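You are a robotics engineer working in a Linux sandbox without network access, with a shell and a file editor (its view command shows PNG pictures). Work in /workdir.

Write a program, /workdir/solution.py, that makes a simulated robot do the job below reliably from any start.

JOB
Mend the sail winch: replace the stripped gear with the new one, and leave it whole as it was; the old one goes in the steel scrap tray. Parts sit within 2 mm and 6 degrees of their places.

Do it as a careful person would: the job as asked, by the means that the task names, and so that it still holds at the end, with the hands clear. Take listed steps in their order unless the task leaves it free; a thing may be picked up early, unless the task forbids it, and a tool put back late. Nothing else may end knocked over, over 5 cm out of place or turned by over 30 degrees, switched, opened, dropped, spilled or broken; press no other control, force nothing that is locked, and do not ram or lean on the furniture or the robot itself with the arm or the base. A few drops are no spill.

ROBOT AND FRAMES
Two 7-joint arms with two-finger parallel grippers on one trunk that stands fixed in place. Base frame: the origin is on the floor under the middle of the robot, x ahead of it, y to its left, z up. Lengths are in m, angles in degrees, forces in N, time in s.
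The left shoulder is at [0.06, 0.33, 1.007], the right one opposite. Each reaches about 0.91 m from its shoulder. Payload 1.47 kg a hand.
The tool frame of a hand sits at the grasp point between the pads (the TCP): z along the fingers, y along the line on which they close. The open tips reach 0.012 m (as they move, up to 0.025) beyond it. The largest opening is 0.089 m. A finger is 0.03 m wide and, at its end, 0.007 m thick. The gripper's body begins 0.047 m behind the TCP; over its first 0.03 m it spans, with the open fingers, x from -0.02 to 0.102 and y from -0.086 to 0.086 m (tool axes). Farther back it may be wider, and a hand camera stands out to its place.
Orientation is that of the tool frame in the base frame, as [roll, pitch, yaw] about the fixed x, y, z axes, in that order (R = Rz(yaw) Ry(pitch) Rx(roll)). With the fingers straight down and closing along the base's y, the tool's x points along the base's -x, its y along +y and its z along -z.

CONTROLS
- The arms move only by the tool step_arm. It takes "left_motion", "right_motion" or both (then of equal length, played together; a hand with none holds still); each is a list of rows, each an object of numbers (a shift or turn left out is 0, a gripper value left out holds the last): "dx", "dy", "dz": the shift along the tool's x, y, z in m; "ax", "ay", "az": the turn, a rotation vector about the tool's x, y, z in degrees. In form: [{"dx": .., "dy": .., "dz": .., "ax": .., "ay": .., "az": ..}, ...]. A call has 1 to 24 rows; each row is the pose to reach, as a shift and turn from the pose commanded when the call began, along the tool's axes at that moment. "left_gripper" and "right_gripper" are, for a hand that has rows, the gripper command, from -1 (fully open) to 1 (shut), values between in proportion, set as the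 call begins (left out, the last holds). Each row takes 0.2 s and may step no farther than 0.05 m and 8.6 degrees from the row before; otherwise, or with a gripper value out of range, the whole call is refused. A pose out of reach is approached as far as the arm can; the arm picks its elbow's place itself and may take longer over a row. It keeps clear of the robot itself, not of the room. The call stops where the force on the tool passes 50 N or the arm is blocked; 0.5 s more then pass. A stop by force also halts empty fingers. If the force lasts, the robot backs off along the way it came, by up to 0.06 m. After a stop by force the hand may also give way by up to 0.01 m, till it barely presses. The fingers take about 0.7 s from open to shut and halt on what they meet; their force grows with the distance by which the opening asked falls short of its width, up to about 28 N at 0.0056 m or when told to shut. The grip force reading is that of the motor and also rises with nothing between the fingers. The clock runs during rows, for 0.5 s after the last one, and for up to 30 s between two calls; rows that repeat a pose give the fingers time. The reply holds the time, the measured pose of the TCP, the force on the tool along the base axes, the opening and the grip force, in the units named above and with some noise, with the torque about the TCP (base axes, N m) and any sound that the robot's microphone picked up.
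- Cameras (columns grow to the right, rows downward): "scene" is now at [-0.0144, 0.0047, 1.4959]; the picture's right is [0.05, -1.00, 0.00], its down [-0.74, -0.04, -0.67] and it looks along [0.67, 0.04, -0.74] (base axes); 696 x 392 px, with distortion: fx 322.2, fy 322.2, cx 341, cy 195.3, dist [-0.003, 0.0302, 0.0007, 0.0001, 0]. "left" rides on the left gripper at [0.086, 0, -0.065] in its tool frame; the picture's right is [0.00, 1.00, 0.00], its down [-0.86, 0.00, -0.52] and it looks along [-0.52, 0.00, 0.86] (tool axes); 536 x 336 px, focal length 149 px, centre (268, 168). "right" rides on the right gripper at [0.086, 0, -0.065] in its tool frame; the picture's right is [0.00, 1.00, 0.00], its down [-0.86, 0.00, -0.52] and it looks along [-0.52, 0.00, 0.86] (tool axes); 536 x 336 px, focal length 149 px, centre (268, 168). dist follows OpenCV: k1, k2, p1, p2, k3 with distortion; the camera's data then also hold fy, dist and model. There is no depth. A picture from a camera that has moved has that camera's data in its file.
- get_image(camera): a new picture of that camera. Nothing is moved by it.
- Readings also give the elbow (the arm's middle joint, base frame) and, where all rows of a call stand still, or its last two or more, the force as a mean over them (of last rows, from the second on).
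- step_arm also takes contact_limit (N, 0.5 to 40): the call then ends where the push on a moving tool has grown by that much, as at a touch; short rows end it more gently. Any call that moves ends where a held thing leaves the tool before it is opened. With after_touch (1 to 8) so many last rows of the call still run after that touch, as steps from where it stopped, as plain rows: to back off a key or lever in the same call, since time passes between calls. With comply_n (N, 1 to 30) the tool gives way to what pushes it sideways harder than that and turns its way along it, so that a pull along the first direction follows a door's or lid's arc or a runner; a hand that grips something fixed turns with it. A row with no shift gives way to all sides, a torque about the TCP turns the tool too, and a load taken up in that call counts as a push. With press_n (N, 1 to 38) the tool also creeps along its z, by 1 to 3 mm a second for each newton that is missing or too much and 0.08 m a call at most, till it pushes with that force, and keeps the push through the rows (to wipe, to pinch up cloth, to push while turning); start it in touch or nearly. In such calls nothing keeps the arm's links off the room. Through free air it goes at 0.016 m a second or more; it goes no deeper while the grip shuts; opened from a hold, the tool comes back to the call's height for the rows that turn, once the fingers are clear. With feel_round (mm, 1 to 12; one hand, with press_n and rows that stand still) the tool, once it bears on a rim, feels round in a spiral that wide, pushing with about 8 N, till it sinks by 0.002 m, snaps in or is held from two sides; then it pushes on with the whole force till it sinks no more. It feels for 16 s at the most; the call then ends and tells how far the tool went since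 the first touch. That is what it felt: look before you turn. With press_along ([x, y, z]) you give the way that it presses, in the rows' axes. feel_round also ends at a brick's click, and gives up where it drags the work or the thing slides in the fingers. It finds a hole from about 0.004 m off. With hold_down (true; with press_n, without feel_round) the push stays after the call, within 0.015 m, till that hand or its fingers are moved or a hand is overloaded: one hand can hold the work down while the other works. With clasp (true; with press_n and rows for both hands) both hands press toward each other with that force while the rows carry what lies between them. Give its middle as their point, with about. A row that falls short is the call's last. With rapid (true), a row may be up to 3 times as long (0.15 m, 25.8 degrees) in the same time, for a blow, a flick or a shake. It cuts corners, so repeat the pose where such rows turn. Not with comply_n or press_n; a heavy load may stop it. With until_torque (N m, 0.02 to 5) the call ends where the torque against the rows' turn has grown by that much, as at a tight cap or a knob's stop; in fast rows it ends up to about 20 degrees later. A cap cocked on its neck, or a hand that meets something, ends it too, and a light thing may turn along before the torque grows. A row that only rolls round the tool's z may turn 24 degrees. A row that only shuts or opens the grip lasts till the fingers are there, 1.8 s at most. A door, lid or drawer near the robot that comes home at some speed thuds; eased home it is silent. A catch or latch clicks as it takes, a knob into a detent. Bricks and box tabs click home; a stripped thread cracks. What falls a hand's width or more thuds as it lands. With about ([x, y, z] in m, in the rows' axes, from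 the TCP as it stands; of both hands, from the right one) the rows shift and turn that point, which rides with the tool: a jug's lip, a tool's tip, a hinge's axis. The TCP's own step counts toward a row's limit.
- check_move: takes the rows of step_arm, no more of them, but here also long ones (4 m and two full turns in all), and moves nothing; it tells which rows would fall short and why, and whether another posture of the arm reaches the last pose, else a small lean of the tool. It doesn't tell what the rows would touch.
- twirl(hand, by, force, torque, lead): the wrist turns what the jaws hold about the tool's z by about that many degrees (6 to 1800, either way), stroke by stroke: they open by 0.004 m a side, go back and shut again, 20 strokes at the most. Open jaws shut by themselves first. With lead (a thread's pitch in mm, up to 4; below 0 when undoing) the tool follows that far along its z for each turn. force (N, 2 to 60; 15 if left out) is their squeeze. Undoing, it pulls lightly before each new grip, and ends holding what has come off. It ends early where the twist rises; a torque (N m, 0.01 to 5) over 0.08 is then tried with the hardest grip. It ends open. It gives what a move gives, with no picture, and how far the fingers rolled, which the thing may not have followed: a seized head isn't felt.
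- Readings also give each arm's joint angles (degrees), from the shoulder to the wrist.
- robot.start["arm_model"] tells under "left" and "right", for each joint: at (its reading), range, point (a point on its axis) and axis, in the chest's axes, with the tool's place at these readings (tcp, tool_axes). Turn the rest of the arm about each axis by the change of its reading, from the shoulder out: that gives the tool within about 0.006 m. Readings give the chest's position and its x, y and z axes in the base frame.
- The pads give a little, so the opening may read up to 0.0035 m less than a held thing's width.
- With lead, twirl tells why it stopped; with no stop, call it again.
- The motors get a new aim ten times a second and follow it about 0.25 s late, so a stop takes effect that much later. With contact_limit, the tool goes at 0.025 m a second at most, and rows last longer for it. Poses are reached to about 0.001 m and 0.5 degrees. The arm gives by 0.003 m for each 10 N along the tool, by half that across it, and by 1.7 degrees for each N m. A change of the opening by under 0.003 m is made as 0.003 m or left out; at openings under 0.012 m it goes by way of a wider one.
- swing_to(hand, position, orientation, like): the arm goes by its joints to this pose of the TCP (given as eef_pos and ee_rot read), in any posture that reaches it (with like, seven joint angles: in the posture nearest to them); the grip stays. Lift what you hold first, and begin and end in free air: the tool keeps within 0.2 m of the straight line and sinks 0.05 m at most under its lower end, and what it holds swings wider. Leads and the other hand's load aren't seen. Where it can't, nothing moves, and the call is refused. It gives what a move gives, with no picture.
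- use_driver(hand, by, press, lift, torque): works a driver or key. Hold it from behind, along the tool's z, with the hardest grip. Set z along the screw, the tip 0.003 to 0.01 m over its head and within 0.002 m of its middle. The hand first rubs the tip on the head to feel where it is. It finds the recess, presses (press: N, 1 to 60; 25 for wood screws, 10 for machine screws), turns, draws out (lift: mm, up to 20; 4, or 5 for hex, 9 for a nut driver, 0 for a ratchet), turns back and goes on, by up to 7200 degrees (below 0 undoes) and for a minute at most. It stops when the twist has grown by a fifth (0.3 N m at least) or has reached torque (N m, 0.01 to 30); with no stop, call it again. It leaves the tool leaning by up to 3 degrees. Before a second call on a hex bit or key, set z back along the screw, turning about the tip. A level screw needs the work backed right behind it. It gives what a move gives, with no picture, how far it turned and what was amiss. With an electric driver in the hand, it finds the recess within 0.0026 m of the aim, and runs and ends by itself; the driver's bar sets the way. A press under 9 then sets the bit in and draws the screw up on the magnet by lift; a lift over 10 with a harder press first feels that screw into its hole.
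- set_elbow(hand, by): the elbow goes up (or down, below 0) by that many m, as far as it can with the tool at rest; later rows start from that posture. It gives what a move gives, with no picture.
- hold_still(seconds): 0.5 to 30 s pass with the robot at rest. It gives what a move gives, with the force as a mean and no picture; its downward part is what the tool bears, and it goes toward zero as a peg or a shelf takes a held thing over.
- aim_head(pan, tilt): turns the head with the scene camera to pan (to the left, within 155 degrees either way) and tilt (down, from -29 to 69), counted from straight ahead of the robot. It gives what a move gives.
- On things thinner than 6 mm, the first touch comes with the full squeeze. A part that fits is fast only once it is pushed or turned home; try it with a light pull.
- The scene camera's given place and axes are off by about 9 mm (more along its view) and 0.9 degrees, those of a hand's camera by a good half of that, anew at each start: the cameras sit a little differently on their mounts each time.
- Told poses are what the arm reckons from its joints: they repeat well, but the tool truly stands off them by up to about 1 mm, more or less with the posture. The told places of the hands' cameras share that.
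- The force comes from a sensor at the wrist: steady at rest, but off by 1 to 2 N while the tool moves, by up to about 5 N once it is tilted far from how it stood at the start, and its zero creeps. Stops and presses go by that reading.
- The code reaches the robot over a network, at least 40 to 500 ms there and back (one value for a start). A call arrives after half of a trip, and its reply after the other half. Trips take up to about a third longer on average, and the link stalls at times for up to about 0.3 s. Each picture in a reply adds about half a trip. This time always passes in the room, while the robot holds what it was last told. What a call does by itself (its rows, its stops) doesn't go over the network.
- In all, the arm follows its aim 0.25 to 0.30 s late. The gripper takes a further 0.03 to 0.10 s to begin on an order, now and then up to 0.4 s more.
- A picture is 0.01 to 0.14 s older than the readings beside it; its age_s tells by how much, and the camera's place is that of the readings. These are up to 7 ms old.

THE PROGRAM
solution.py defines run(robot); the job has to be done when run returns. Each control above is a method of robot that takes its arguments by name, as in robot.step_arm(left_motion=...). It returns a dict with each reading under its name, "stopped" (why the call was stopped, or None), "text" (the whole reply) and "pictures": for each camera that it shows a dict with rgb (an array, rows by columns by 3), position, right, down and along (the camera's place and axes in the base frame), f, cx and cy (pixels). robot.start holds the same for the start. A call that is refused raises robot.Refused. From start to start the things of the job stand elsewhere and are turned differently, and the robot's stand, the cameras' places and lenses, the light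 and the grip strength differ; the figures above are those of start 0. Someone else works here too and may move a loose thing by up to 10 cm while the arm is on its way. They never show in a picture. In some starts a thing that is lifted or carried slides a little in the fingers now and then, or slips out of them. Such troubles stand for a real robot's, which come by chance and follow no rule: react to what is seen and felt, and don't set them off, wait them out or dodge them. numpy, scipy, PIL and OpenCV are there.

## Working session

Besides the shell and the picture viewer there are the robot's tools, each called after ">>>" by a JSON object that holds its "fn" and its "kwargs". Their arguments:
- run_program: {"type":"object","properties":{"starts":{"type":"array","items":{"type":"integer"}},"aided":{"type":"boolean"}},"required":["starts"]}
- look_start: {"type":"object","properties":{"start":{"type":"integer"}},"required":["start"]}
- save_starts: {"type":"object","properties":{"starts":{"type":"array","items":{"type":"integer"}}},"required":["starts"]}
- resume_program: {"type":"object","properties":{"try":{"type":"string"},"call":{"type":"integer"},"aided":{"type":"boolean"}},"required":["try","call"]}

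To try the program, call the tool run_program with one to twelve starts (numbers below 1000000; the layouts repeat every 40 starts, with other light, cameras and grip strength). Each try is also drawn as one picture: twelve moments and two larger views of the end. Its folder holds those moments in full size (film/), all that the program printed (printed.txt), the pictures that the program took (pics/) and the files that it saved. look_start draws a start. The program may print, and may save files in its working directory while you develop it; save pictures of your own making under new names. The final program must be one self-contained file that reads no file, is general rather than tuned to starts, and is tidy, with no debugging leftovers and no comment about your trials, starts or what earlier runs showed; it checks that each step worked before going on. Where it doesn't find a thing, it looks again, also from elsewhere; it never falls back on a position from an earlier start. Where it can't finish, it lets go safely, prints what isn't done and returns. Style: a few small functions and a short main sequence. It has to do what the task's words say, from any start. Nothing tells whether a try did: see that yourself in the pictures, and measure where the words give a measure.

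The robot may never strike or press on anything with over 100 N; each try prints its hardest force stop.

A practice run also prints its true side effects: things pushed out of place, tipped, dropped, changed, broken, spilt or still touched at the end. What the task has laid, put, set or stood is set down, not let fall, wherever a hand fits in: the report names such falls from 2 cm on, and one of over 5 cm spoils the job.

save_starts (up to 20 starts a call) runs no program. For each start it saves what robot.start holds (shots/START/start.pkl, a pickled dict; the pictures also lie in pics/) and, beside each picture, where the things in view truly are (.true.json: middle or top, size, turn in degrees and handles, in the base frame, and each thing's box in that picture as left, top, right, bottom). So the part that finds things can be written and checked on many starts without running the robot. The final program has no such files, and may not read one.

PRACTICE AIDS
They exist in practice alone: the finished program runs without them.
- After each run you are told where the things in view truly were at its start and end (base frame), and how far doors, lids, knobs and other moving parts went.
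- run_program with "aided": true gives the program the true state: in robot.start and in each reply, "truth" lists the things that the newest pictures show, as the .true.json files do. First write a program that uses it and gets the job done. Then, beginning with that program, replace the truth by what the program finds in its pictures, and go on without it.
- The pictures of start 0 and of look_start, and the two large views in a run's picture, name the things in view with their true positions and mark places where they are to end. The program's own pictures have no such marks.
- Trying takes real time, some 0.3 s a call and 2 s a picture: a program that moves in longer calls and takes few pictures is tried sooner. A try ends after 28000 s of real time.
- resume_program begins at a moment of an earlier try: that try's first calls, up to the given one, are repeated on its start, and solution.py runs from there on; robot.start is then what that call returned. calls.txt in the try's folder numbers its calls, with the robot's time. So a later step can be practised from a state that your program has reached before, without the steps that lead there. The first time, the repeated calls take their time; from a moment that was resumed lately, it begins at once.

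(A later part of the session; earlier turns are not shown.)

```bash
cd /workdir; cat > inh.py <<'E'
import sys,re,glob
for d in sys.argv[1:]:
    print('==',d); prev=None
    for l in open(d+'/printed.txt'):
        l=l.replace('np.float64','').replace('array','')
        if 'inhand' in l and 'put_' not in l and 'released' not in l:
            n=re.findall(r'-?\d+\.?\d*',l.split(None,2)[2]); n=list(map(float,n))
            if 'grip_' in l: prev=n
            elif len(n)<7 or max(abs(a-b) for a,b in zip(n[1:4],prev[1:4]))>1.9 or (abs(n[5]-prev[5])>2 and 'old' not in l): print('  ',re.sub(' +',' ',l.strip()),'<-',prev[1:6])
        elif re.search('MOVED|LOST|TROUBLE|reach|Error|stops so',l): print('  ',l.strip()[:200])
        elif 'pull force' in l or 'pressed' in l: print('  ',re.sub(' +',' ',l.strip()).split(': t')[0],end=';')
    print()
E
python3 inh.py runs/01[4-9]* runs/02[01]*
```

```text
== runs/014_start10
   pull force [ 11.1 1.7 -16.6] 8;   pull force [ 3.8 1.3 -16. ] 5;   pull force [ 0.1 0.1 -0.2] 2;   inhand low_old 153.8 (([ 4.4, 3.5, 43.6]), (-17.1), 39) 0.0 <- [-0.3, 0.0, 25.7, -0.1, 0.0]
   inhand in_new 191.7 (([-0.6, 0.3, 22.3]), (-14.9), 1) 0.0221 <- [-1.0, 0.4, 24.5, -13.7, 0.0]
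   MOVED cover
   pressed 28;   pressed 28;
== runs/014_start17
   pull force [ 0.3 1.1 -16.1] 5;   pull force [ 1.4 1.3 -16. ] 5;   pull force [-0.1 -0.6 0.1] 1;   inhand lifted_cover 183.2 (([-0.8, 0.7, 22.4]), (0.2), 0) 0.036 <- [-0.4, 0.4, 20.1, -0.1, 0.0]
   inhand over_cover 186.7 (([-1.3, 0.2, 22.5]), (0.2), 0) 0.036 <- [-0.4, 0.4, 20.1, -0.1, 0.0]
   inhand hover_cover 187.9 (([-0.3, 0.7, 22.3]), (-0.3), 0) 0.036 <- [-0.4, 0.4, 20.1, -0.1, 0.0]
   inhand in_cover 208.4 (([-1.1, -0.3, 22.5]), (-0.1), 0) 0.036 <- [-0.4, 0.4, 20.1, -0.1, 0.0]
   pressed 28;   pressed 28;
== runs/014_start19
   pull force [ 3.8 -0.7 -14.3] 4;   pull force [ 3.9 -1.1 -17.2] 5;   pull force [ 0.3 0.1 -0.4] 1;   pressed 28;   pressed 28;
== runs/014_start2
   pull force [ 4.9 3.9 -14. ] 5;   pull force [ 9. 7.3 -18.2] 9;   pull force [ 0. 0.2 -0.1] 1;   pressed 28;   pressed 28;
== runs/014_start27
   pull force [ 2.6 -0.7 -17.1] 5;   pull force [ 1.4 -0.9 -13.7] 4;   pull force [-0.8 0.2 -0.3] 2;   inhand carry_new 150.2 (([ 0.7, -0.1, 25.4]), (-36.2), 10) 0.0228 <- [0.1, 0.1, 26.0, -35.6, 0.0]
   inhand low_new 151.7 (([ 0.1, 0.7, 25.5]), (-36.3), 11) 0.0228 <- [0.1, 0.1, 26.0, -35.6, 0.0]
   pressed 20;   pressed 28;
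== runs/014_start33
   pull force [ 9. 2.1 -17.2] 7;   pull force [ 8.8 1.6 -17.1] 7;   pull force [ 0.3 0.1 -0.4] 1;   pressed 28;   pressed 28;
== runs/014_start7
   pull force [ -2.2 1.2 -13.2] 4;   pull force [ 3.2 1.8 -15.5] 5;   pull force [ 0. 0.2 -0.2] 2;   pressed 20;   pressed 38;
== runs/014_start8
   pull force [ 2.9 0.5 -12.5] 3;   pull force [ 2.3 0.3 -11.5] 3;   pull force [ 0.1 0.3 -0.2] 1;   pressed 20;   pressed 28;
== runs/02[01]*Traceback (most recent call last):
  File "/workdir/inh.py", line 4, in <module>
    for l in open(d+'/printed.txt'):
             ~~~~^^^^^^^^^^^^^^^^^^
FileNotFoundError: [Errno 2] No such file or directory: 'runs/02[01]*/printed.txt'
```

```bash
cd /workdir && ls && cat aided.py
```

```text
aided.py
brief.sh
e1.py
e2.py
e3.py
e4.py
e5.py
e6.py
e7.py
e8.py
inh.py
lib0.py
m.png
m.py
pics
runs
shots
solution.py
start0
tab.py
v.py
z.png
import pickle
import cv2
import numpy as np
from scipy.spatial.transform import Rotation as Rot

SHOULDER = {'left': np.array([0.06, 0.33, 1.007]), 'right': np.array([0.06, -0.33, 1.007])}
TIP = 0.0255
UP = np.array([0.0, 0.0, 1.0])
NAME = dict(drum='winch drum', cover='gear cover', old='stripped gear', new='new gear', tray='steel scrap tray')
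PART = dict(drum=dict(width=0.0375, grip=0.0025, seat=(0.021, 0.071), top=0.015),
            cover=dict(width=0.036, grip=0.007, seat=(0.0, 0.046), top=0.024),
            old=dict(width=0.0227, grip=0.0067, seat=(0.003, 0.049), top=0.012),
            new=dict(width=0.0227, grip=0.0067, seat=(0.003, 0.049), top=0.012))

class Trouble(Exception): pass
def unit(h): return np.array([np.cos(np.radians(h)), np.sin(np.radians(h)), 0.0])
def bearing(v): return np.degrees(np.arctan2(v[1], v[0]))
def wrap(a, p=360): return (a + p / 2) % p - p / 2
def attitude(heading, lean=0.0): return Rot.from_euler('ZY', [heading, 180 - lean], degrees=True)

class Hand:
    def __init__(self, robot, side):
        self.robot, self.side, self.reply = robot, side, robot.start
        self.heard = ''; self.n = 0
    def read(self, n): return np.array(self.reply[f'{self.side}_{n}'], float)
    pos = property(lambda s: s.read('eef_pos'))
    rot = property(lambda s: Rot.from_euler('xyz', s.read('ee_rot'), degrees=True))
    width = property(lambda s: float(s.read('gripper_width')))
    heading = property(lambda s: bearing(s.rot.apply([0, 1, 0])) - 90)
    lean = property(lambda s: np.degrees(np.arcsin(s.rot.apply(UP) @ unit(s.heading))))
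    def step(self, rows, opening=None, **kw):
        if opening is not None: kw[f'{self.side}_gripper'] = float(np.clip(1 - 2 * opening / 0.089, -1, 1))
        self.reply = self.robot.step_arm(**{f'{self.side}_motion': rows}, **kw)
        ex = [x for x in self.reply['text'].split('\n') if not x.startswith(('left_', 'right_', 'time', 'chest', 'head','right joints','left joints','stopped in row'))]
        if ex: print('      ', self.reply['time'], ex)
        if self.reply['stopped'] and 'as much as' not in self.reply['stopped']: print('      ', self.reply['stopped'][:150])
        self.heard += self.reply['text']
        return self.reply['stopped']
    def show(s, tag):
        print(f"{tag}: t={s.reply['time']} p={s.pos} h={s.heading:.1f} l={s.lean:.1f} F={s.read('ft_force')} w={s.width} g={s.read('finger_force')} j={s.read('joint angles').round().astype(int).tolist()}")
    def twist(self, pos, heading):
        return ((1 if self.side == 'left' else -1) * (heading - bearing(pos - SHOULDER[self.side]))) % 360
    def reaches(self, pos, heading, lean):
        z = attitude(heading, lean).apply(UP)
        arm = pos - 0.247 * z - SHOULDER[self.side]
        out = arm - z * (arm @ z)
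        return np.linalg.norm(arm - 0.076 * out / np.linalg.norm(out)) < 0.639 and 20 < self.twist(pos, heading) < 340
    def lean_for(self, pos, heading):
        return next((l for l in sorted(range(-30, 31, 2), key=abs) if self.reaches(pos, heading, l)), None)
    def go(self, pos, heading=None, lean=0.0, opening=None, within=0.003, **kw):
        heading = self.heading if heading is None else heading
        for _ in range(6):
            turn = wrap(heading - self.heading)
            now = self.read('joint angles')[6] + 180
            want = (self.twist(pos, heading) - now) * (1 if self.side == 'left' else -1)
            turn += 360 * round((want - turn) / 360)
            n = int(max(np.linalg.norm(pos - self.pos) / 0.03, np.hypot(turn, lean - self.lean) / 7.5)) + 1
            rows = []
            for k in np.arange(1, min(n, 22) + 1) / n:
                rot = attitude(self.heading + k * turn, self.lean + k * (lean - self.lean))
                row = np.r_[self.rot.inv().apply(k * (pos - self.pos)), (self.rot.inv() * rot).as_rotvec(degrees=True)]
                rows.append(dict(zip(('dx', 'dy', 'dz', 'ax', 'ay', 'az'), row.tolist())))
            if self.step(rows, opening, **kw): return False
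            opening = None
            if n <= 22 and np.abs(pos - self.pos).max() < within: return True
        if np.linalg.norm(pos - self.pos) > 0.004: raise Trouble(f'pose out of reach {pos} {heading} {lean}')
        return True
    def grip(self, opening): self.step([{}] * 3, opening)
    def look(self, tag, held=None):
        r = self.robot.get_image(camera=self.side); r["time"] = self.reply["time"]
        self.truth = {t['name']: t for t in r['truth'] if 'centre' in t}
        pickle.dump(dict(r['pictures'][self.side], truth=self.truth, side=self.side, tcp=self.pos, rot=self.rot.as_matrix(), width=self.width, time=r['time']), open(f'{self.n:02d}_{tag}.pkl', 'wb'))
        self.n += 1
        if held:
            t = self.truth.get(NAME[held])
            print('   inhand', tag, r['time'], t and (np.round(self.rot.inv().apply(np.array(t['centre']) - self.pos) * 1000, 1), round(wrap(t['yaw'] + 180 - self.heading), 1), t['tilt']), self.width)
        return r['pictures'][self.side]
    def true(self, part):
        t = self.truth[NAME[part]]
        return np.array([*t['centre'][:2], t['foot_top_z'][0]]), t['yaw'] + 180

def hand_points(w):
    y = w / 2
    pts = [(x, s * yy, z) for s in (1, -1) for x, yy, z in [(a * b, yy, z) for a in (-1, 0, 1) for b, yy, z in [(0.015, y + 0.008, TIP), (0.015, y + 0.02, 0.0), (0.015, y + 0.035, -0.02), (0.025, y + 0.042, -0.047), (0.025, 0.02, -0.047)]]]
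    return np.array(pts + [(x, yy, -0.047) for x in (0.05, 0.075, 0.102) for yy in (-0.018, 0.018)])

class Job:
    def __init__(self, robot):
        self.robot = robot
        t = {t['name']: t for t in robot.start['truth'] if 'centre' in t}['gear cover']
        self.at, self.axis = np.array([*t['centre'][:2], 0.74]), t['yaw'] + 180
        side = min(SHOULDER, key=lambda s: np.linalg.norm(SHOULDER[s] - self.at))
        other = Hand(robot, 'left' if side == 'right' else 'right')
        other.go(SHOULDER[other.side] * [0, 0.85, 0] + [0.33, 0, 1.12], 0)
        other.show('parked')
        self.hand = Hand(robot, side); self.hand.reply = other.reply
        self.taken = []
    def point(self, u, v=0.0, z=0.0): return self.at + u * unit(self.axis) + v * unit(self.axis + 90) + z * UP
    def local(self, P): return (P - self.at) @ np.array([unit(self.axis), unit(self.axis + 90), UP]).T
    def rise(self, z=0.125):
        h = self.hand
        p = np.r_[h.pos[:2], self.at[2] + z]
        if h.pos[2] < p[2] - 0.003: h.go(p, h.heading, h.lean if h.reaches(p, h.heading, h.lean) else (h.lean_for(p, h.heading) or h.lean))
    def over(self, p, heading, lean=0.0, opening=None):
        self.rise()
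        q = np.r_[p[:2], self.at[2] + 0.125]
        l = lean if self.hand.reaches(q, heading, lean) else (self.hand.lean_for(q, heading) or lean)
        self.hand.go(q, heading, l, opening)
    def overview(self):
        h = self.hand
        self.rise()
        h.go(self.point(0, 0.04, 0.22), self.axis + 90, h.lean_for(self.point(0, 0.04, 0.22), self.axis + 90), 0.089)
        p = h.look('overview')
        U, V = np.meshgrid(np.arange(-0.35, 0.35, 0.004), np.arange(-0.2, 0.25, 0.004), indexing='ij')
        self.grid = self.at + U[..., None] * unit(self.axis) + V[..., None] * unit(self.axis + 90)
        P = self.grid - p['position']; d = P @ p['along']
        im = cv2.remap(cv2.GaussianBlur(p['rgb'], (0, 0), 1.0), (P @ p['right'] / d * p['f'] + p['cx']).astype('f4'), (P @ p['down'] / d * p['f'] + p['cy']).astype('f4'), cv2.INTER_LINEAR).astype(float) + 1
        green = (im[..., 1] > 1.07 * im[..., 0]) & (im[..., 1] > 1.07 * im[..., 2]) & (im[..., 1] > 25)
        green = cv2.medianBlur(green.astype('u1'), 3)
        self.room = cv2.distanceTransform(np.pad(green, 1), cv2.DIST_L2, 5)[1:-1, 1:-1] * 0.004
    def clearance(self, p, heading, lean, w):
        L = self.local(p + attitude(heading, lean).apply(hand_points(w)))
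        winch = np.maximum(np.hypot(np.maximum(abs(L[:, 0]) - 0.055, 0), np.maximum(abs(L[:, 1]) - 0.02, 0)), L[:, 2] - 0.08)
        board = L[:, 1] + 0.11 + 0.4 * L[:, 2]
        return min(winch.min(), board.min())
    def plan(self, foot, grip, w, headings):
        best = None
        for hd in headings:
            for lean in sorted(range(-30, 31, 2), key=abs):
                p = foot + grip * UP - TIP * attitude(hd, lean).apply(UP)
                if self.hand.reaches(p + 0.02 * UP, hd, lean):
                    cost = abs(lean) / 4 + abs(wrap(hd - self.axis)) / 180 - 400 * min(self.clearance(p, hd, lean, w), 0.02)
                    if best is None or cost < best[0]: best = cost, p, hd, lean
                    break
        if best is None: raise Trouble('out of reach')
        print('  plan', np.round(best[0], 1), best[1:])
        return best[1:]
    def spot(self):
        cost = np.linalg.norm(self.grid - self.point(0, 0.05), axis=-1) - 6 * np.minimum(self.room, 0.062)
        for i in np.argsort(cost, axis=None):
            p = self.grid.reshape(-1, 3)[i]
            if self.room.flat[i] > 0.04 and self.hand.reaches(p + 0.125 * UP, self.axis, 0) and self.clearance(p + 0.027 * UP, self.axis, 0, 0.055) > 0.015:
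                print('  spot', self.local(p).round(3), self.room.flat[i]); return p
        raise Trouble('no spot')
    def seat_pose(self, part):
        u, z = PART[part]['seat']
        return self.point(u, 0, z + PART[part]['grip'] + TIP)
    def take_off(self, part):
        h = self.hand; P = PART[part]; p = self.seat_pose(part)
        self.over(p, self.axis, opening=P['width'] + 0.014); h.look('seat_' + part)
        if part == 'old':
            h.go(p + 0.02 * UP, self.axis, opening=0.012); h.go(p - 0.01 * UP, self.axis, contact_limit=2); h.show('  wheel top')
            h.go(p + 0.02 * UP, self.axis); h.grip(P['width'] + 0.014)
        h.go(p + 0.02 * UP, self.axis)
        h.go(p, self.axis, contact_limit=5); h.go(p, self.axis, within=0.0006)
        h.grip(0); h.show('  gripped ' + part); h.look('grip_' + part, part)
        f = 0
        for i in range(12):
            h.step([{'dz': -0.0015}] * 2)
            if h.pos[2] > p[2] + 0.003: break
            f = h.read('ft_force')
        print('  pull force', f, i)
        self.rise(); h.look('lifted_' + part, part)
    def put(self, part, foot, headings):
        h = self.hand; P = PART[part]
        p, hd, lean = self.plan(foot, P['grip'], P['width'] + 0.014, headings)
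        self.over(p, hd, lean); h.look('carry_' + part, part)
        h.go(p + 0.02 * UP, hd, lean); h.look('low_' + part, part)
        h.go(p - 0.006 * UP, hd, lean, contact_limit=2); h.show(f'  down {p[2]:.4f}')
        h.grip(P['width'] + 0.012); h.go(h.pos + 0.03 * UP, hd, lean); h.look('put_' + part, part)
    def pick(self, part):
        h = self.hand; P = PART[part]
        for _ in range(3):
            self.overview()
            foot, yaw = h.true(part); print('  at', part, self.local(foot).round(3), yaw, h.truth[NAME[part]]['tilt'])
            p, hd, lean = self.plan(foot, P['grip'], P['width'] + 0.02, [yaw] if part == 'cover' else self.axis + np.arange(0, 360, 15))
            self.over(p, hd, lean, P['width'] + 0.02); h.look('far_' + part)
            h.go(p + 0.03 * UP, hd, lean); h.look('near_' + part)
            if NAME[part] not in h.truth or np.linalg.norm(h.true(part)[0] - foot) > 0.003: print('  MOVED', part); continue
            h.go(p, hd, lean, contact_limit=4); h.go(p, hd, lean, within=0.0006)
            h.grip(0); h.show('  gripped ' + part); h.look('grip_' + part, part)
            h.go(p + 0.025 * UP, hd, lean); h.look('lifted_' + part, part)
            if abs(h.width - P['width']) < 0.003: return lean
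        raise Trouble('pick')
    def fit(self, part):
        h = self.hand; P = PART[part]; p = self.seat_pose(part)
        lean = self.pick(part)
        if abs(lean) > 2:
            self.put(part, self.spot(), [h.heading]); self.pick(part)
        hover = dict(new=0.021, cover=0.037, drum=0.012)[part]
        self.over(p, self.axis); h.look('over_' + part, part)
        h.go(p + hover * UP, self.axis, within=0.0006); h.look('hover_' + part, part)
        if h.width < 0.01: print('LOST'); return self.fit(part)
        h.go(p - 0.002 * UP, self.axis, contact_limit=3); h.show(f'  touch {p[2]:.4f}')
        if h.pos[2] > p[2] + 0.004:
            h.step([{}] * 3, press_n=4, feel_round=4); h.show('  felt')
        h.look('in_' + part, part)
        h.grip(P['width'] + 0.012)
        top = self.point(P['seat'][0], 0, P['seat'][1] + P['top'] + TIP)
        h.go(top + 0.012 * UP, self.axis); h.look('released_' + part, part); h.grip(0.014)
        h.go(top - 0.004 * UP, self.axis, contact_limit=2); h.show(f'  top {top[2]:.4f}')
        if part != 'new':
            h.heard = ''
            for n in (8, 14, 20, 28, 38):
                h.step([{}] * 6, press_n=n, comply_n=2)
                if 'snap' in h.heard: break
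            h.show(f'  pressed {n}')
        self.rise(); h.look('done_' + part)
    def survey(self):
        h = self.hand
        for d in ((180, 90, 0) if h.side == 'right' else (0, 90, 180)):
            p = self.point(0.005, 0, 0.125)
            h.go(np.r_[h.pos[:2], max(h.pos[2], 0.9)], h.heading, h.lean)
            h.go(p, self.axis + d, h.lean_for(p, self.axis + d), 0.089); h.show('view'); h.look(f'cal{d}')
        p = self.point(0.021, 0, 0.125)
        h.go(p, self.axis, opening=0.014); h.go(p - 0.025 * UP, self.axis, contact_limit=2); h.show('drum top')

def run(robot):
    j = Job(robot)
    try:
        h = j.hand
        h.look('first')
        h.go(j.point(0, 0.08, 0.22), j.axis + (180 if h.side == 'right' else 0), 0); h.look('high')
        j.survey()
        for part in ('drum', 'cover'):
            j.overview(); s = j.spot(); j.take_off(part); j.put(part, s, [j.axis])
        j.overview(); tray, _ = h.true('tray'); j.take_off('old'); j.put('old', tray + 0.004 * UP, j.axis + np.arange(0, 360, 15))
        for part in ('new', 'cover', 'drum'): j.fit(part)
        j.overview()
    except (Trouble, KeyError) as e:
        print('TROUBLE', repr(e)); j.hand.show('at')
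```

```bash
cd /workdir && cat v.py && ls runs/014_start2 && cat shots/0/pics/000_scene.true.json | head -80
```

```text
import pickle,cv2,numpy as np,sys
# usage: v.py out scale cols crop files...
out,sc,cols,crop=sys.argv[1],float(sys.argv[2]),int(sys.argv[3]),sys.argv[4]
ims=[]
for f in sys.argv[5:]:
    im=pickle.load(open(f,'rb'))['rgb'][:,:,::-1] if f.endswith('pkl') else cv2.imread(f)
    if crop!='-':
        x0,y0,x1,y1=map(int,crop.split(','));im=im[y0:y1,x0:x1]
    im=cv2.resize(im,None,fx=sc,fy=sc,interpolation=cv2.INTER_CUBIC if sc>1 else cv2.INTER_AREA)
    cv2.putText(im,f.replace('runs/','').replace('.pkl',''),(4,14),0,.45,(0,255,255),1)
    ims.append(im)
H=max(i.shape[0] for i in ims);W=max(i.shape[1] for i in ims)
ims=[cv2.copyMakeBorder(i,0,H-i.shape[0],0,W-i.shape[1],0) for i in ims]
while len(ims)%cols: ims.append(ims[0]*0)
cv2.imwrite(out,np.vstack([np.hstack(ims[i:i+cols]) for i in range(0,len(ims),cols)]))
00_first.pkl
01_high.pkl
02_cal180.pkl
03_cal90.pkl
04_cal0.pkl
05_overview.pkl
06_seat_drum.pkl
07_grip_drum.pkl
08_lifted_drum.pkl
09_carry_drum.pkl
10_low_drum.pkl
11_put_drum.pkl
12_overview.pkl
13_seat_cover.pkl
14_grip_cover.pkl
15_lifted_cover.pkl
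16_carry_cover.pkl
17_low_cover.pkl
18_put_cover.pkl
19_overview.pkl
20_seat_old.pkl
21_grip_old.pkl
22_lifted_old.pkl
23_carry_old.pkl
24_low_old.pkl
25_put_old.pkl
26_overview.pkl
27_far_new.pkl
28_near_new.pkl
29_grip_new.pkl
30_lifted_new.pkl
31_over_new.pkl
32_hover_new.pkl
33_in_new.pkl
34_released_new.pkl
35_done_new.pkl
36_overview.pkl
37_far_cover.pkl
38_near_cover.pkl
39_grip_cover.pkl
40_lifted_cover.pkl
41_over_cover.pkl
42_hover_cover.pkl
43_in_cover.pkl
44_released_cover.pkl
45_done_cover.pkl
46_overview.pkl
47_far_drum.pkl
48_near_drum.pkl
49_grip_drum.pkl
50_lifted_drum.pkl
51_over_drum.pkl
52_hover_drum.pkl
53_in_drum.pkl
54_released_drum.pkl
55_done_drum.pkl
56_overview.pkl
calls.txt
film
film.png
pics
printed.txt
solution.py
{"time_s": 0.0, "things": [{"name": "new gear", "centre": [0.68, -0.199, 0.767], "size": [0.023, 0.023, 0.014], "yaw": -56.0, "tilt": 0, "foot_top_z": [0.76, 0.774], "box": [420, 182, 429, 189]}, {"name": "gear cover", "centre": [0.655, -0.03, 0.798], "size": [0.074, 0.036, 0.024], "yaw": -90.0, "tilt": 0, "foot_top_z": [0.786, 0.81], "box": [356, 176, 382, 190]}, {"name": "winch drum", "centre": [0.655, -0.009, 0.818], "size": [0.038, 0.038, 0.015], "yaw": -90.0, "tilt": 0, "foot_top_z": [0.811, 0.826], "box": [356, 172, 369, 185]}, {"name": "steel scrap tray", "top": [0.675, 0.13, 0.744], "size": [0.086, 0.066], "yaw": -90.0}, {"name": "battery hatch", "centre": [0.582, 0.309, 0.751], "size": [0.126, 0.084, 0.023], "yaw": -90.0, "tilt": 0, "foot_top_z": [0.74, 0.763], "box": [229, 196, 278, 222]}, {"name": "steel scrap tray", "centre": [0.675, 0.13, 0.75], "size": [0.096, 0.076, 0.02], "yaw": -90.0, "tilt": 0, "foot_top_z": [0.74, 0.76], "box": [301, 176, 334, 199]}, {"name": "crystal holder", "centre": [0.695, 0.267, 0.761], "size":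 [0.017, 0.012, 0.027], "yaw": -90.0, "tilt": 0, "foot_top_z": [0.748, 0.775]}, {"name": "crystal block", "centre": [0.695, 0.267, 0.748], "size": [0.03, 0.04, 0.016], "yaw": -90.0, "tilt": 0, "foot_top_z": [0.74, 0.756], "box": [270, 178, 281, 188]}, {"name": "radio module", "centre": [0.69, 0.335, 0.754], "size": [0.06, 0.044, 0.028], "yaw": -90.0, "tilt": 0, "foot_top_z": [0.74, 0.768], "box": [242, 173, 264, 189]}]}
```

```bash
cd /workdir && python3 v.py m.png 1.0 3 - runs/014_start2/0[1-6]*.pkl runs/014_start2/{20,27,28,32,42,52}*.pkl
```

```text
(no output)
```

View /workdir/m.png

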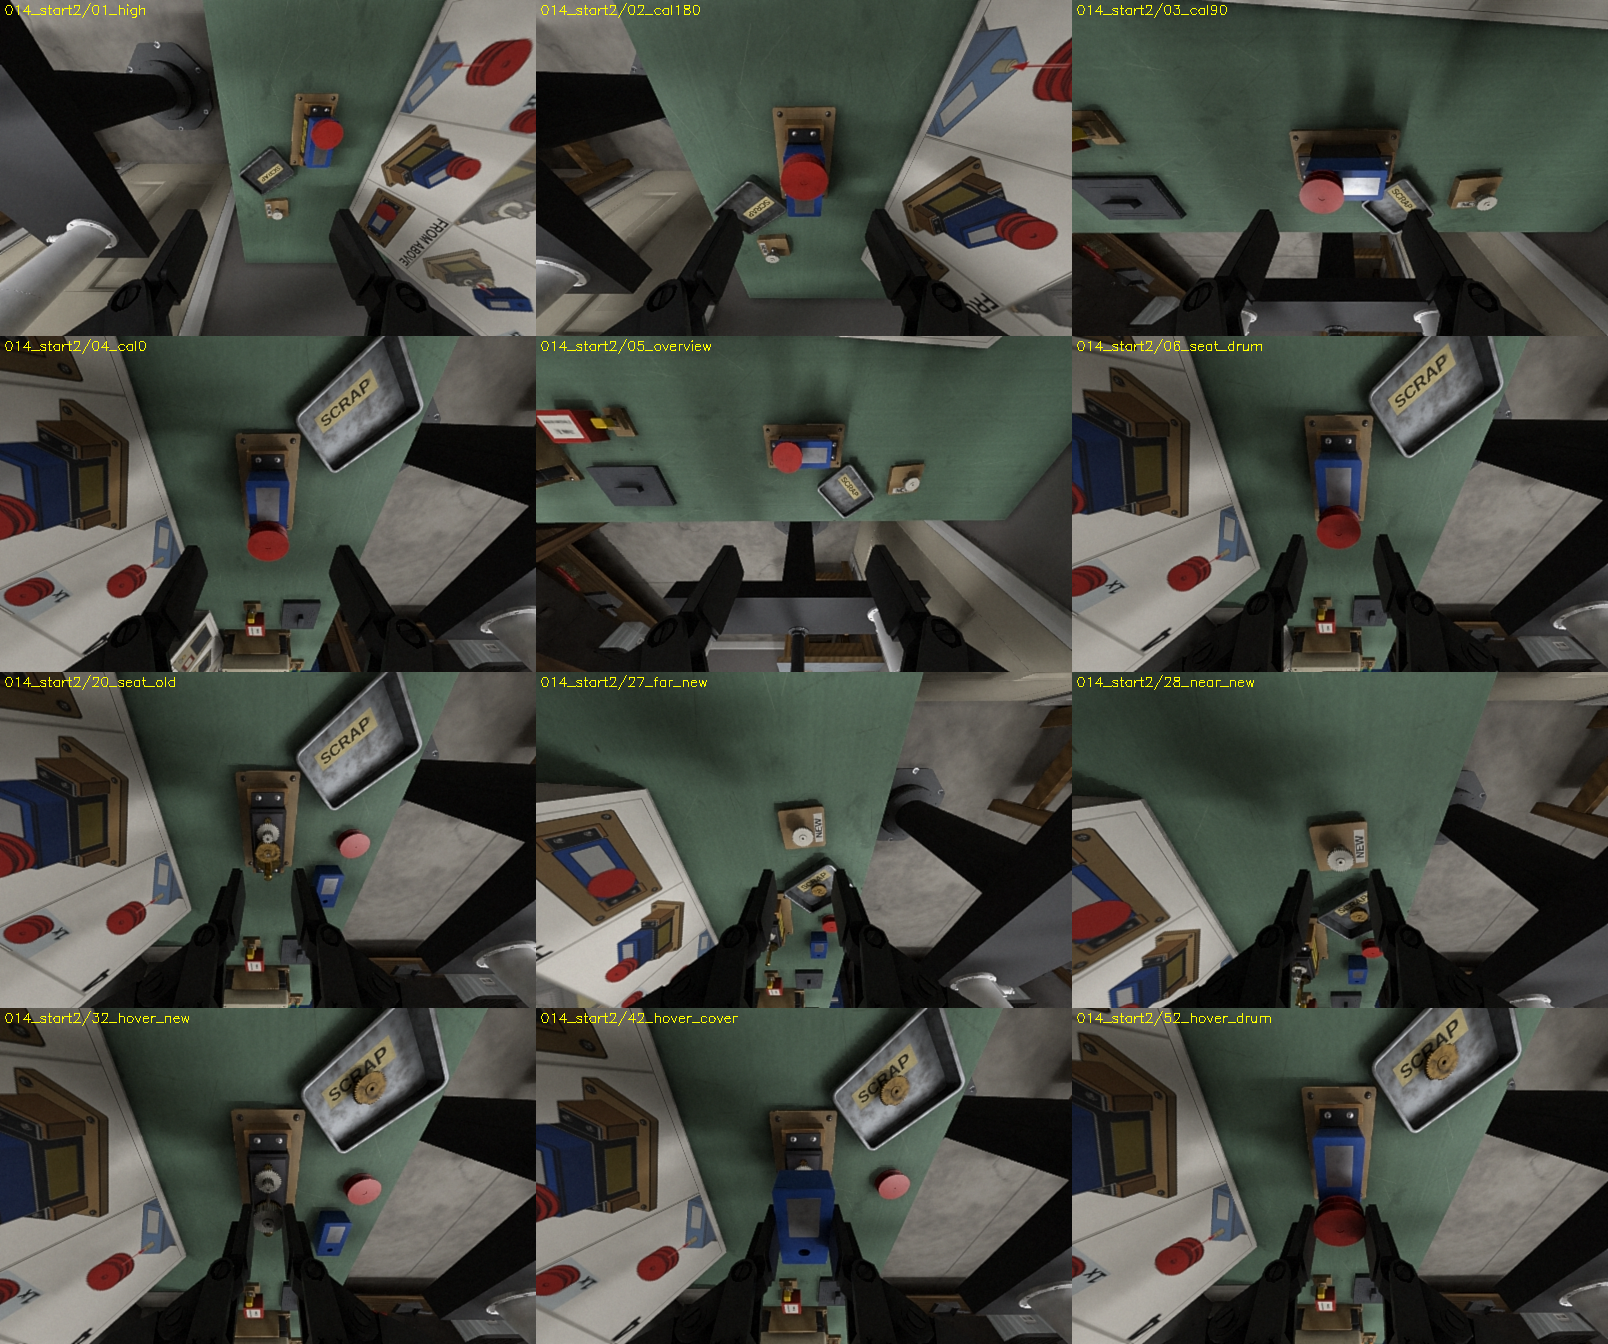

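```bash
cd /workdir && python3 v.py m.png 3.0 4 200,90,336,250 runs/014_start2/{02,03,04,07,08,13,14,15}*.pkl runs/014_start8/{02,20,21,22}*.pkl
```

```text
(no output)
```

View /workdir/m.png

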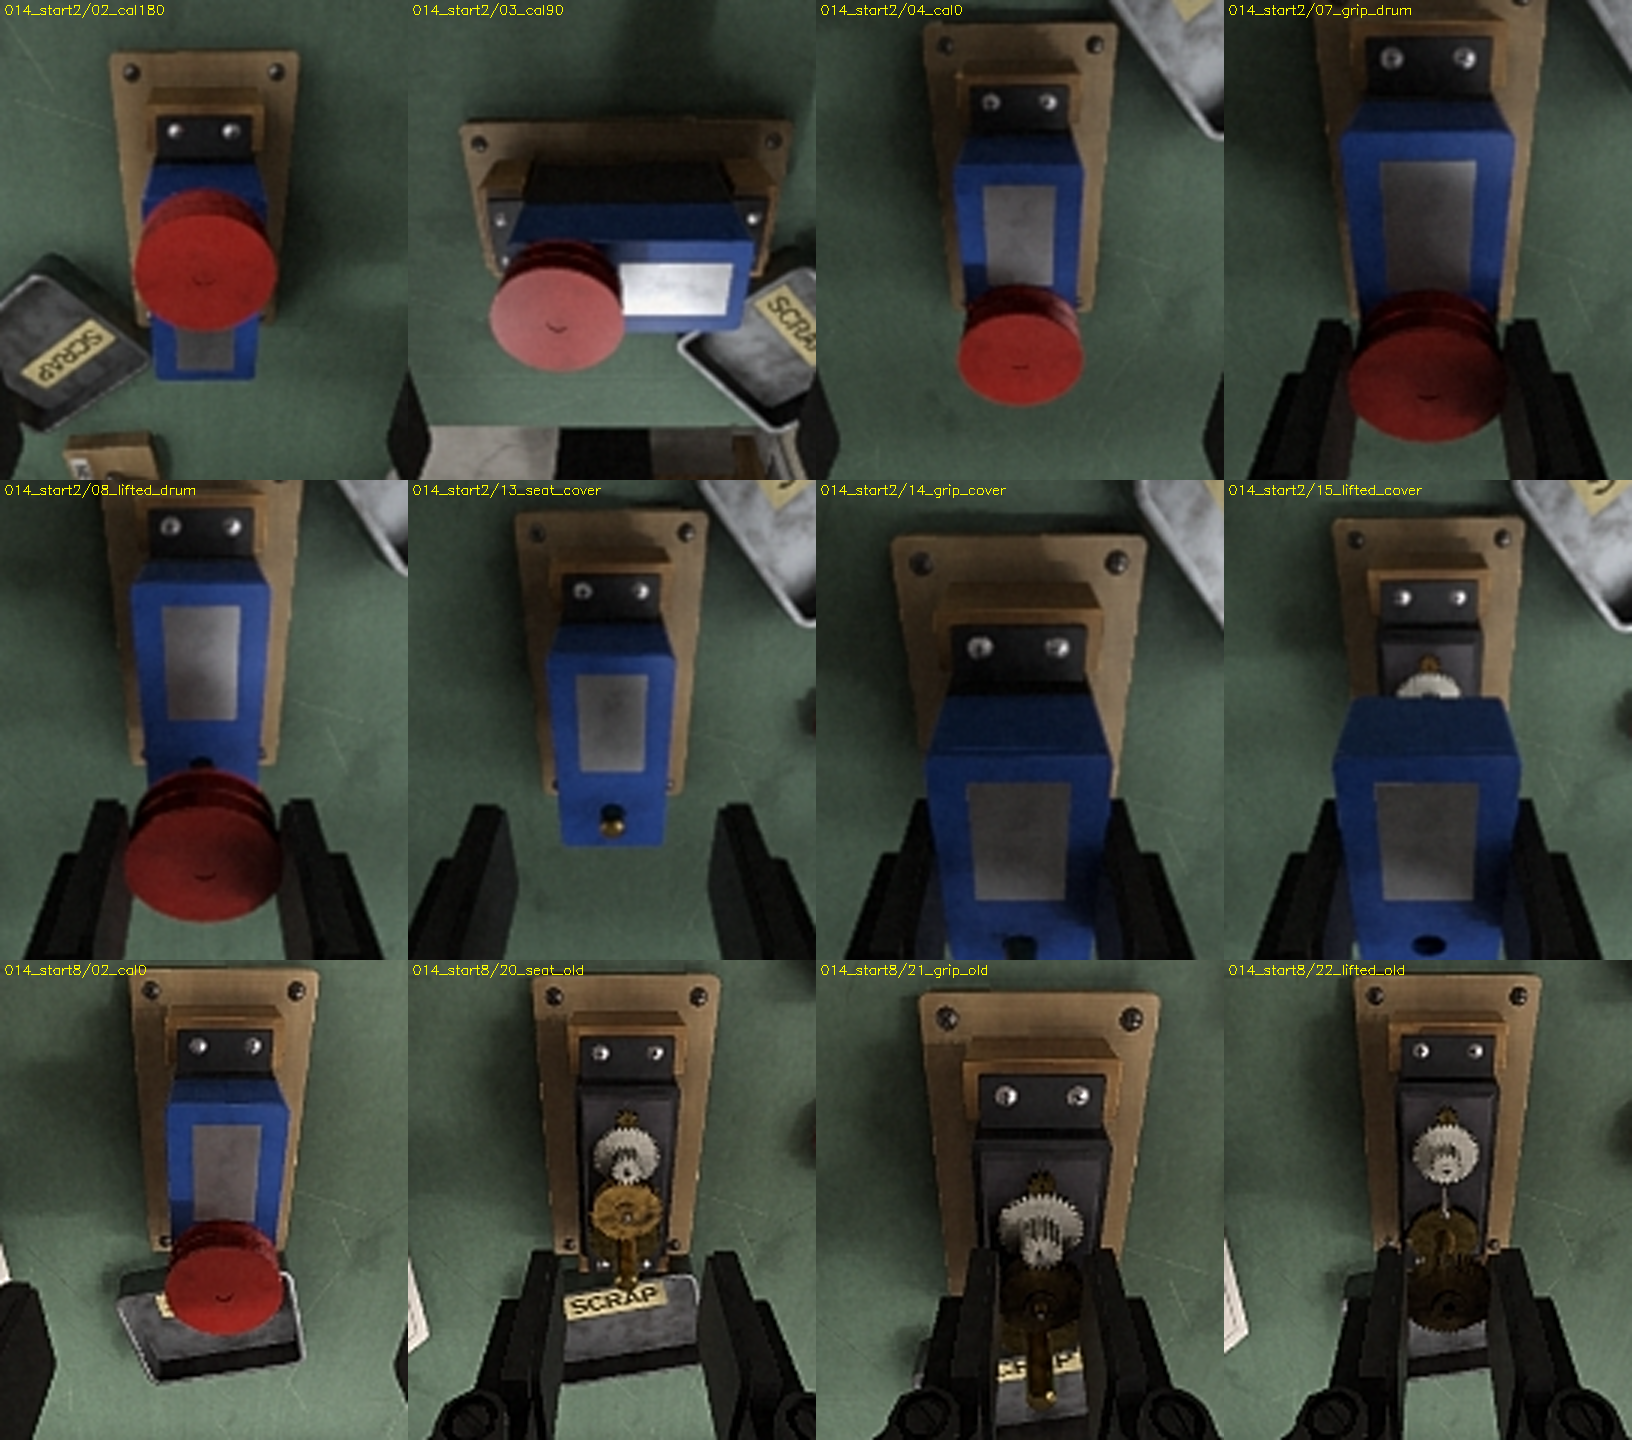

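```bash
cd /workdir && python3 v.py m.png 3.0 4 200,110,336,250 runs/014_start{2,7,8,10,17,19,27,33}/*near_new.pkl runs/014_start{2,7,8,10}/*hover_new.pkl; python3 -c "
import pickle
p=pickle.load(open('runs/014_start2/02_cal180.pkl','rb'))
print({k:v for k,v in p.items() if k not in('rgb','truth')})
s=pickle.load(open('shots/3/start.pkl','rb'))
print({k:v for k,v in s['pictures']['scene'].items() if k not in('rgb','truth')})
"; python3 v.py z.png 0.57 4 - shots/{0,1,2,3,4,5,6,7,8,9,10,11,19,24,27,31}/pics/000_scene.png
```

```text
{'position': array([0.6545, 0.0619, 0.9299]), 'right': array([1.0e+00, 2.4e-03, 2.0e-04]), 'down': array([ 0.0019, -0.8553,  0.518 ]), 'along': array([ 0.0014, -0.518 , -0.8553]), 'f': 148.7, 'cx': 268.0, 'cy': 168.0, 'age_s': 0.033, 'side': 'right', 'tcp': array([ 0.6551, -0.0248,  0.8645]), 'rot': array([[-1.74532837e-03,  9.99998477e-01,  1.22464493e-16],
       [ 9.99998477e-01,  1.74532837e-03,  2.13741080e-19],
       [ 0.00000000e+00,  1.22464680e-16, -1.00000000e+00]]), 'width': 0.0887, 'time': 8.2}
{'position': array([-0.0132, -0.0073,  1.4978]), 'right': array([-0.0825, -0.9966,  0.    ]), 'down': array([-0.7213,  0.0597, -0.69  ]), 'along': array([ 0.6877, -0.0569, -0.7238]), 'f': 241.3, 'cx': 341.0, 'cy': 195.3, 'fy': 241.2, 'dist': array([-0.003 ,  0.0302,  0.0007,  0.0001,  0.    ]), 'model': 'radial', 'age_s': 0.042}
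```

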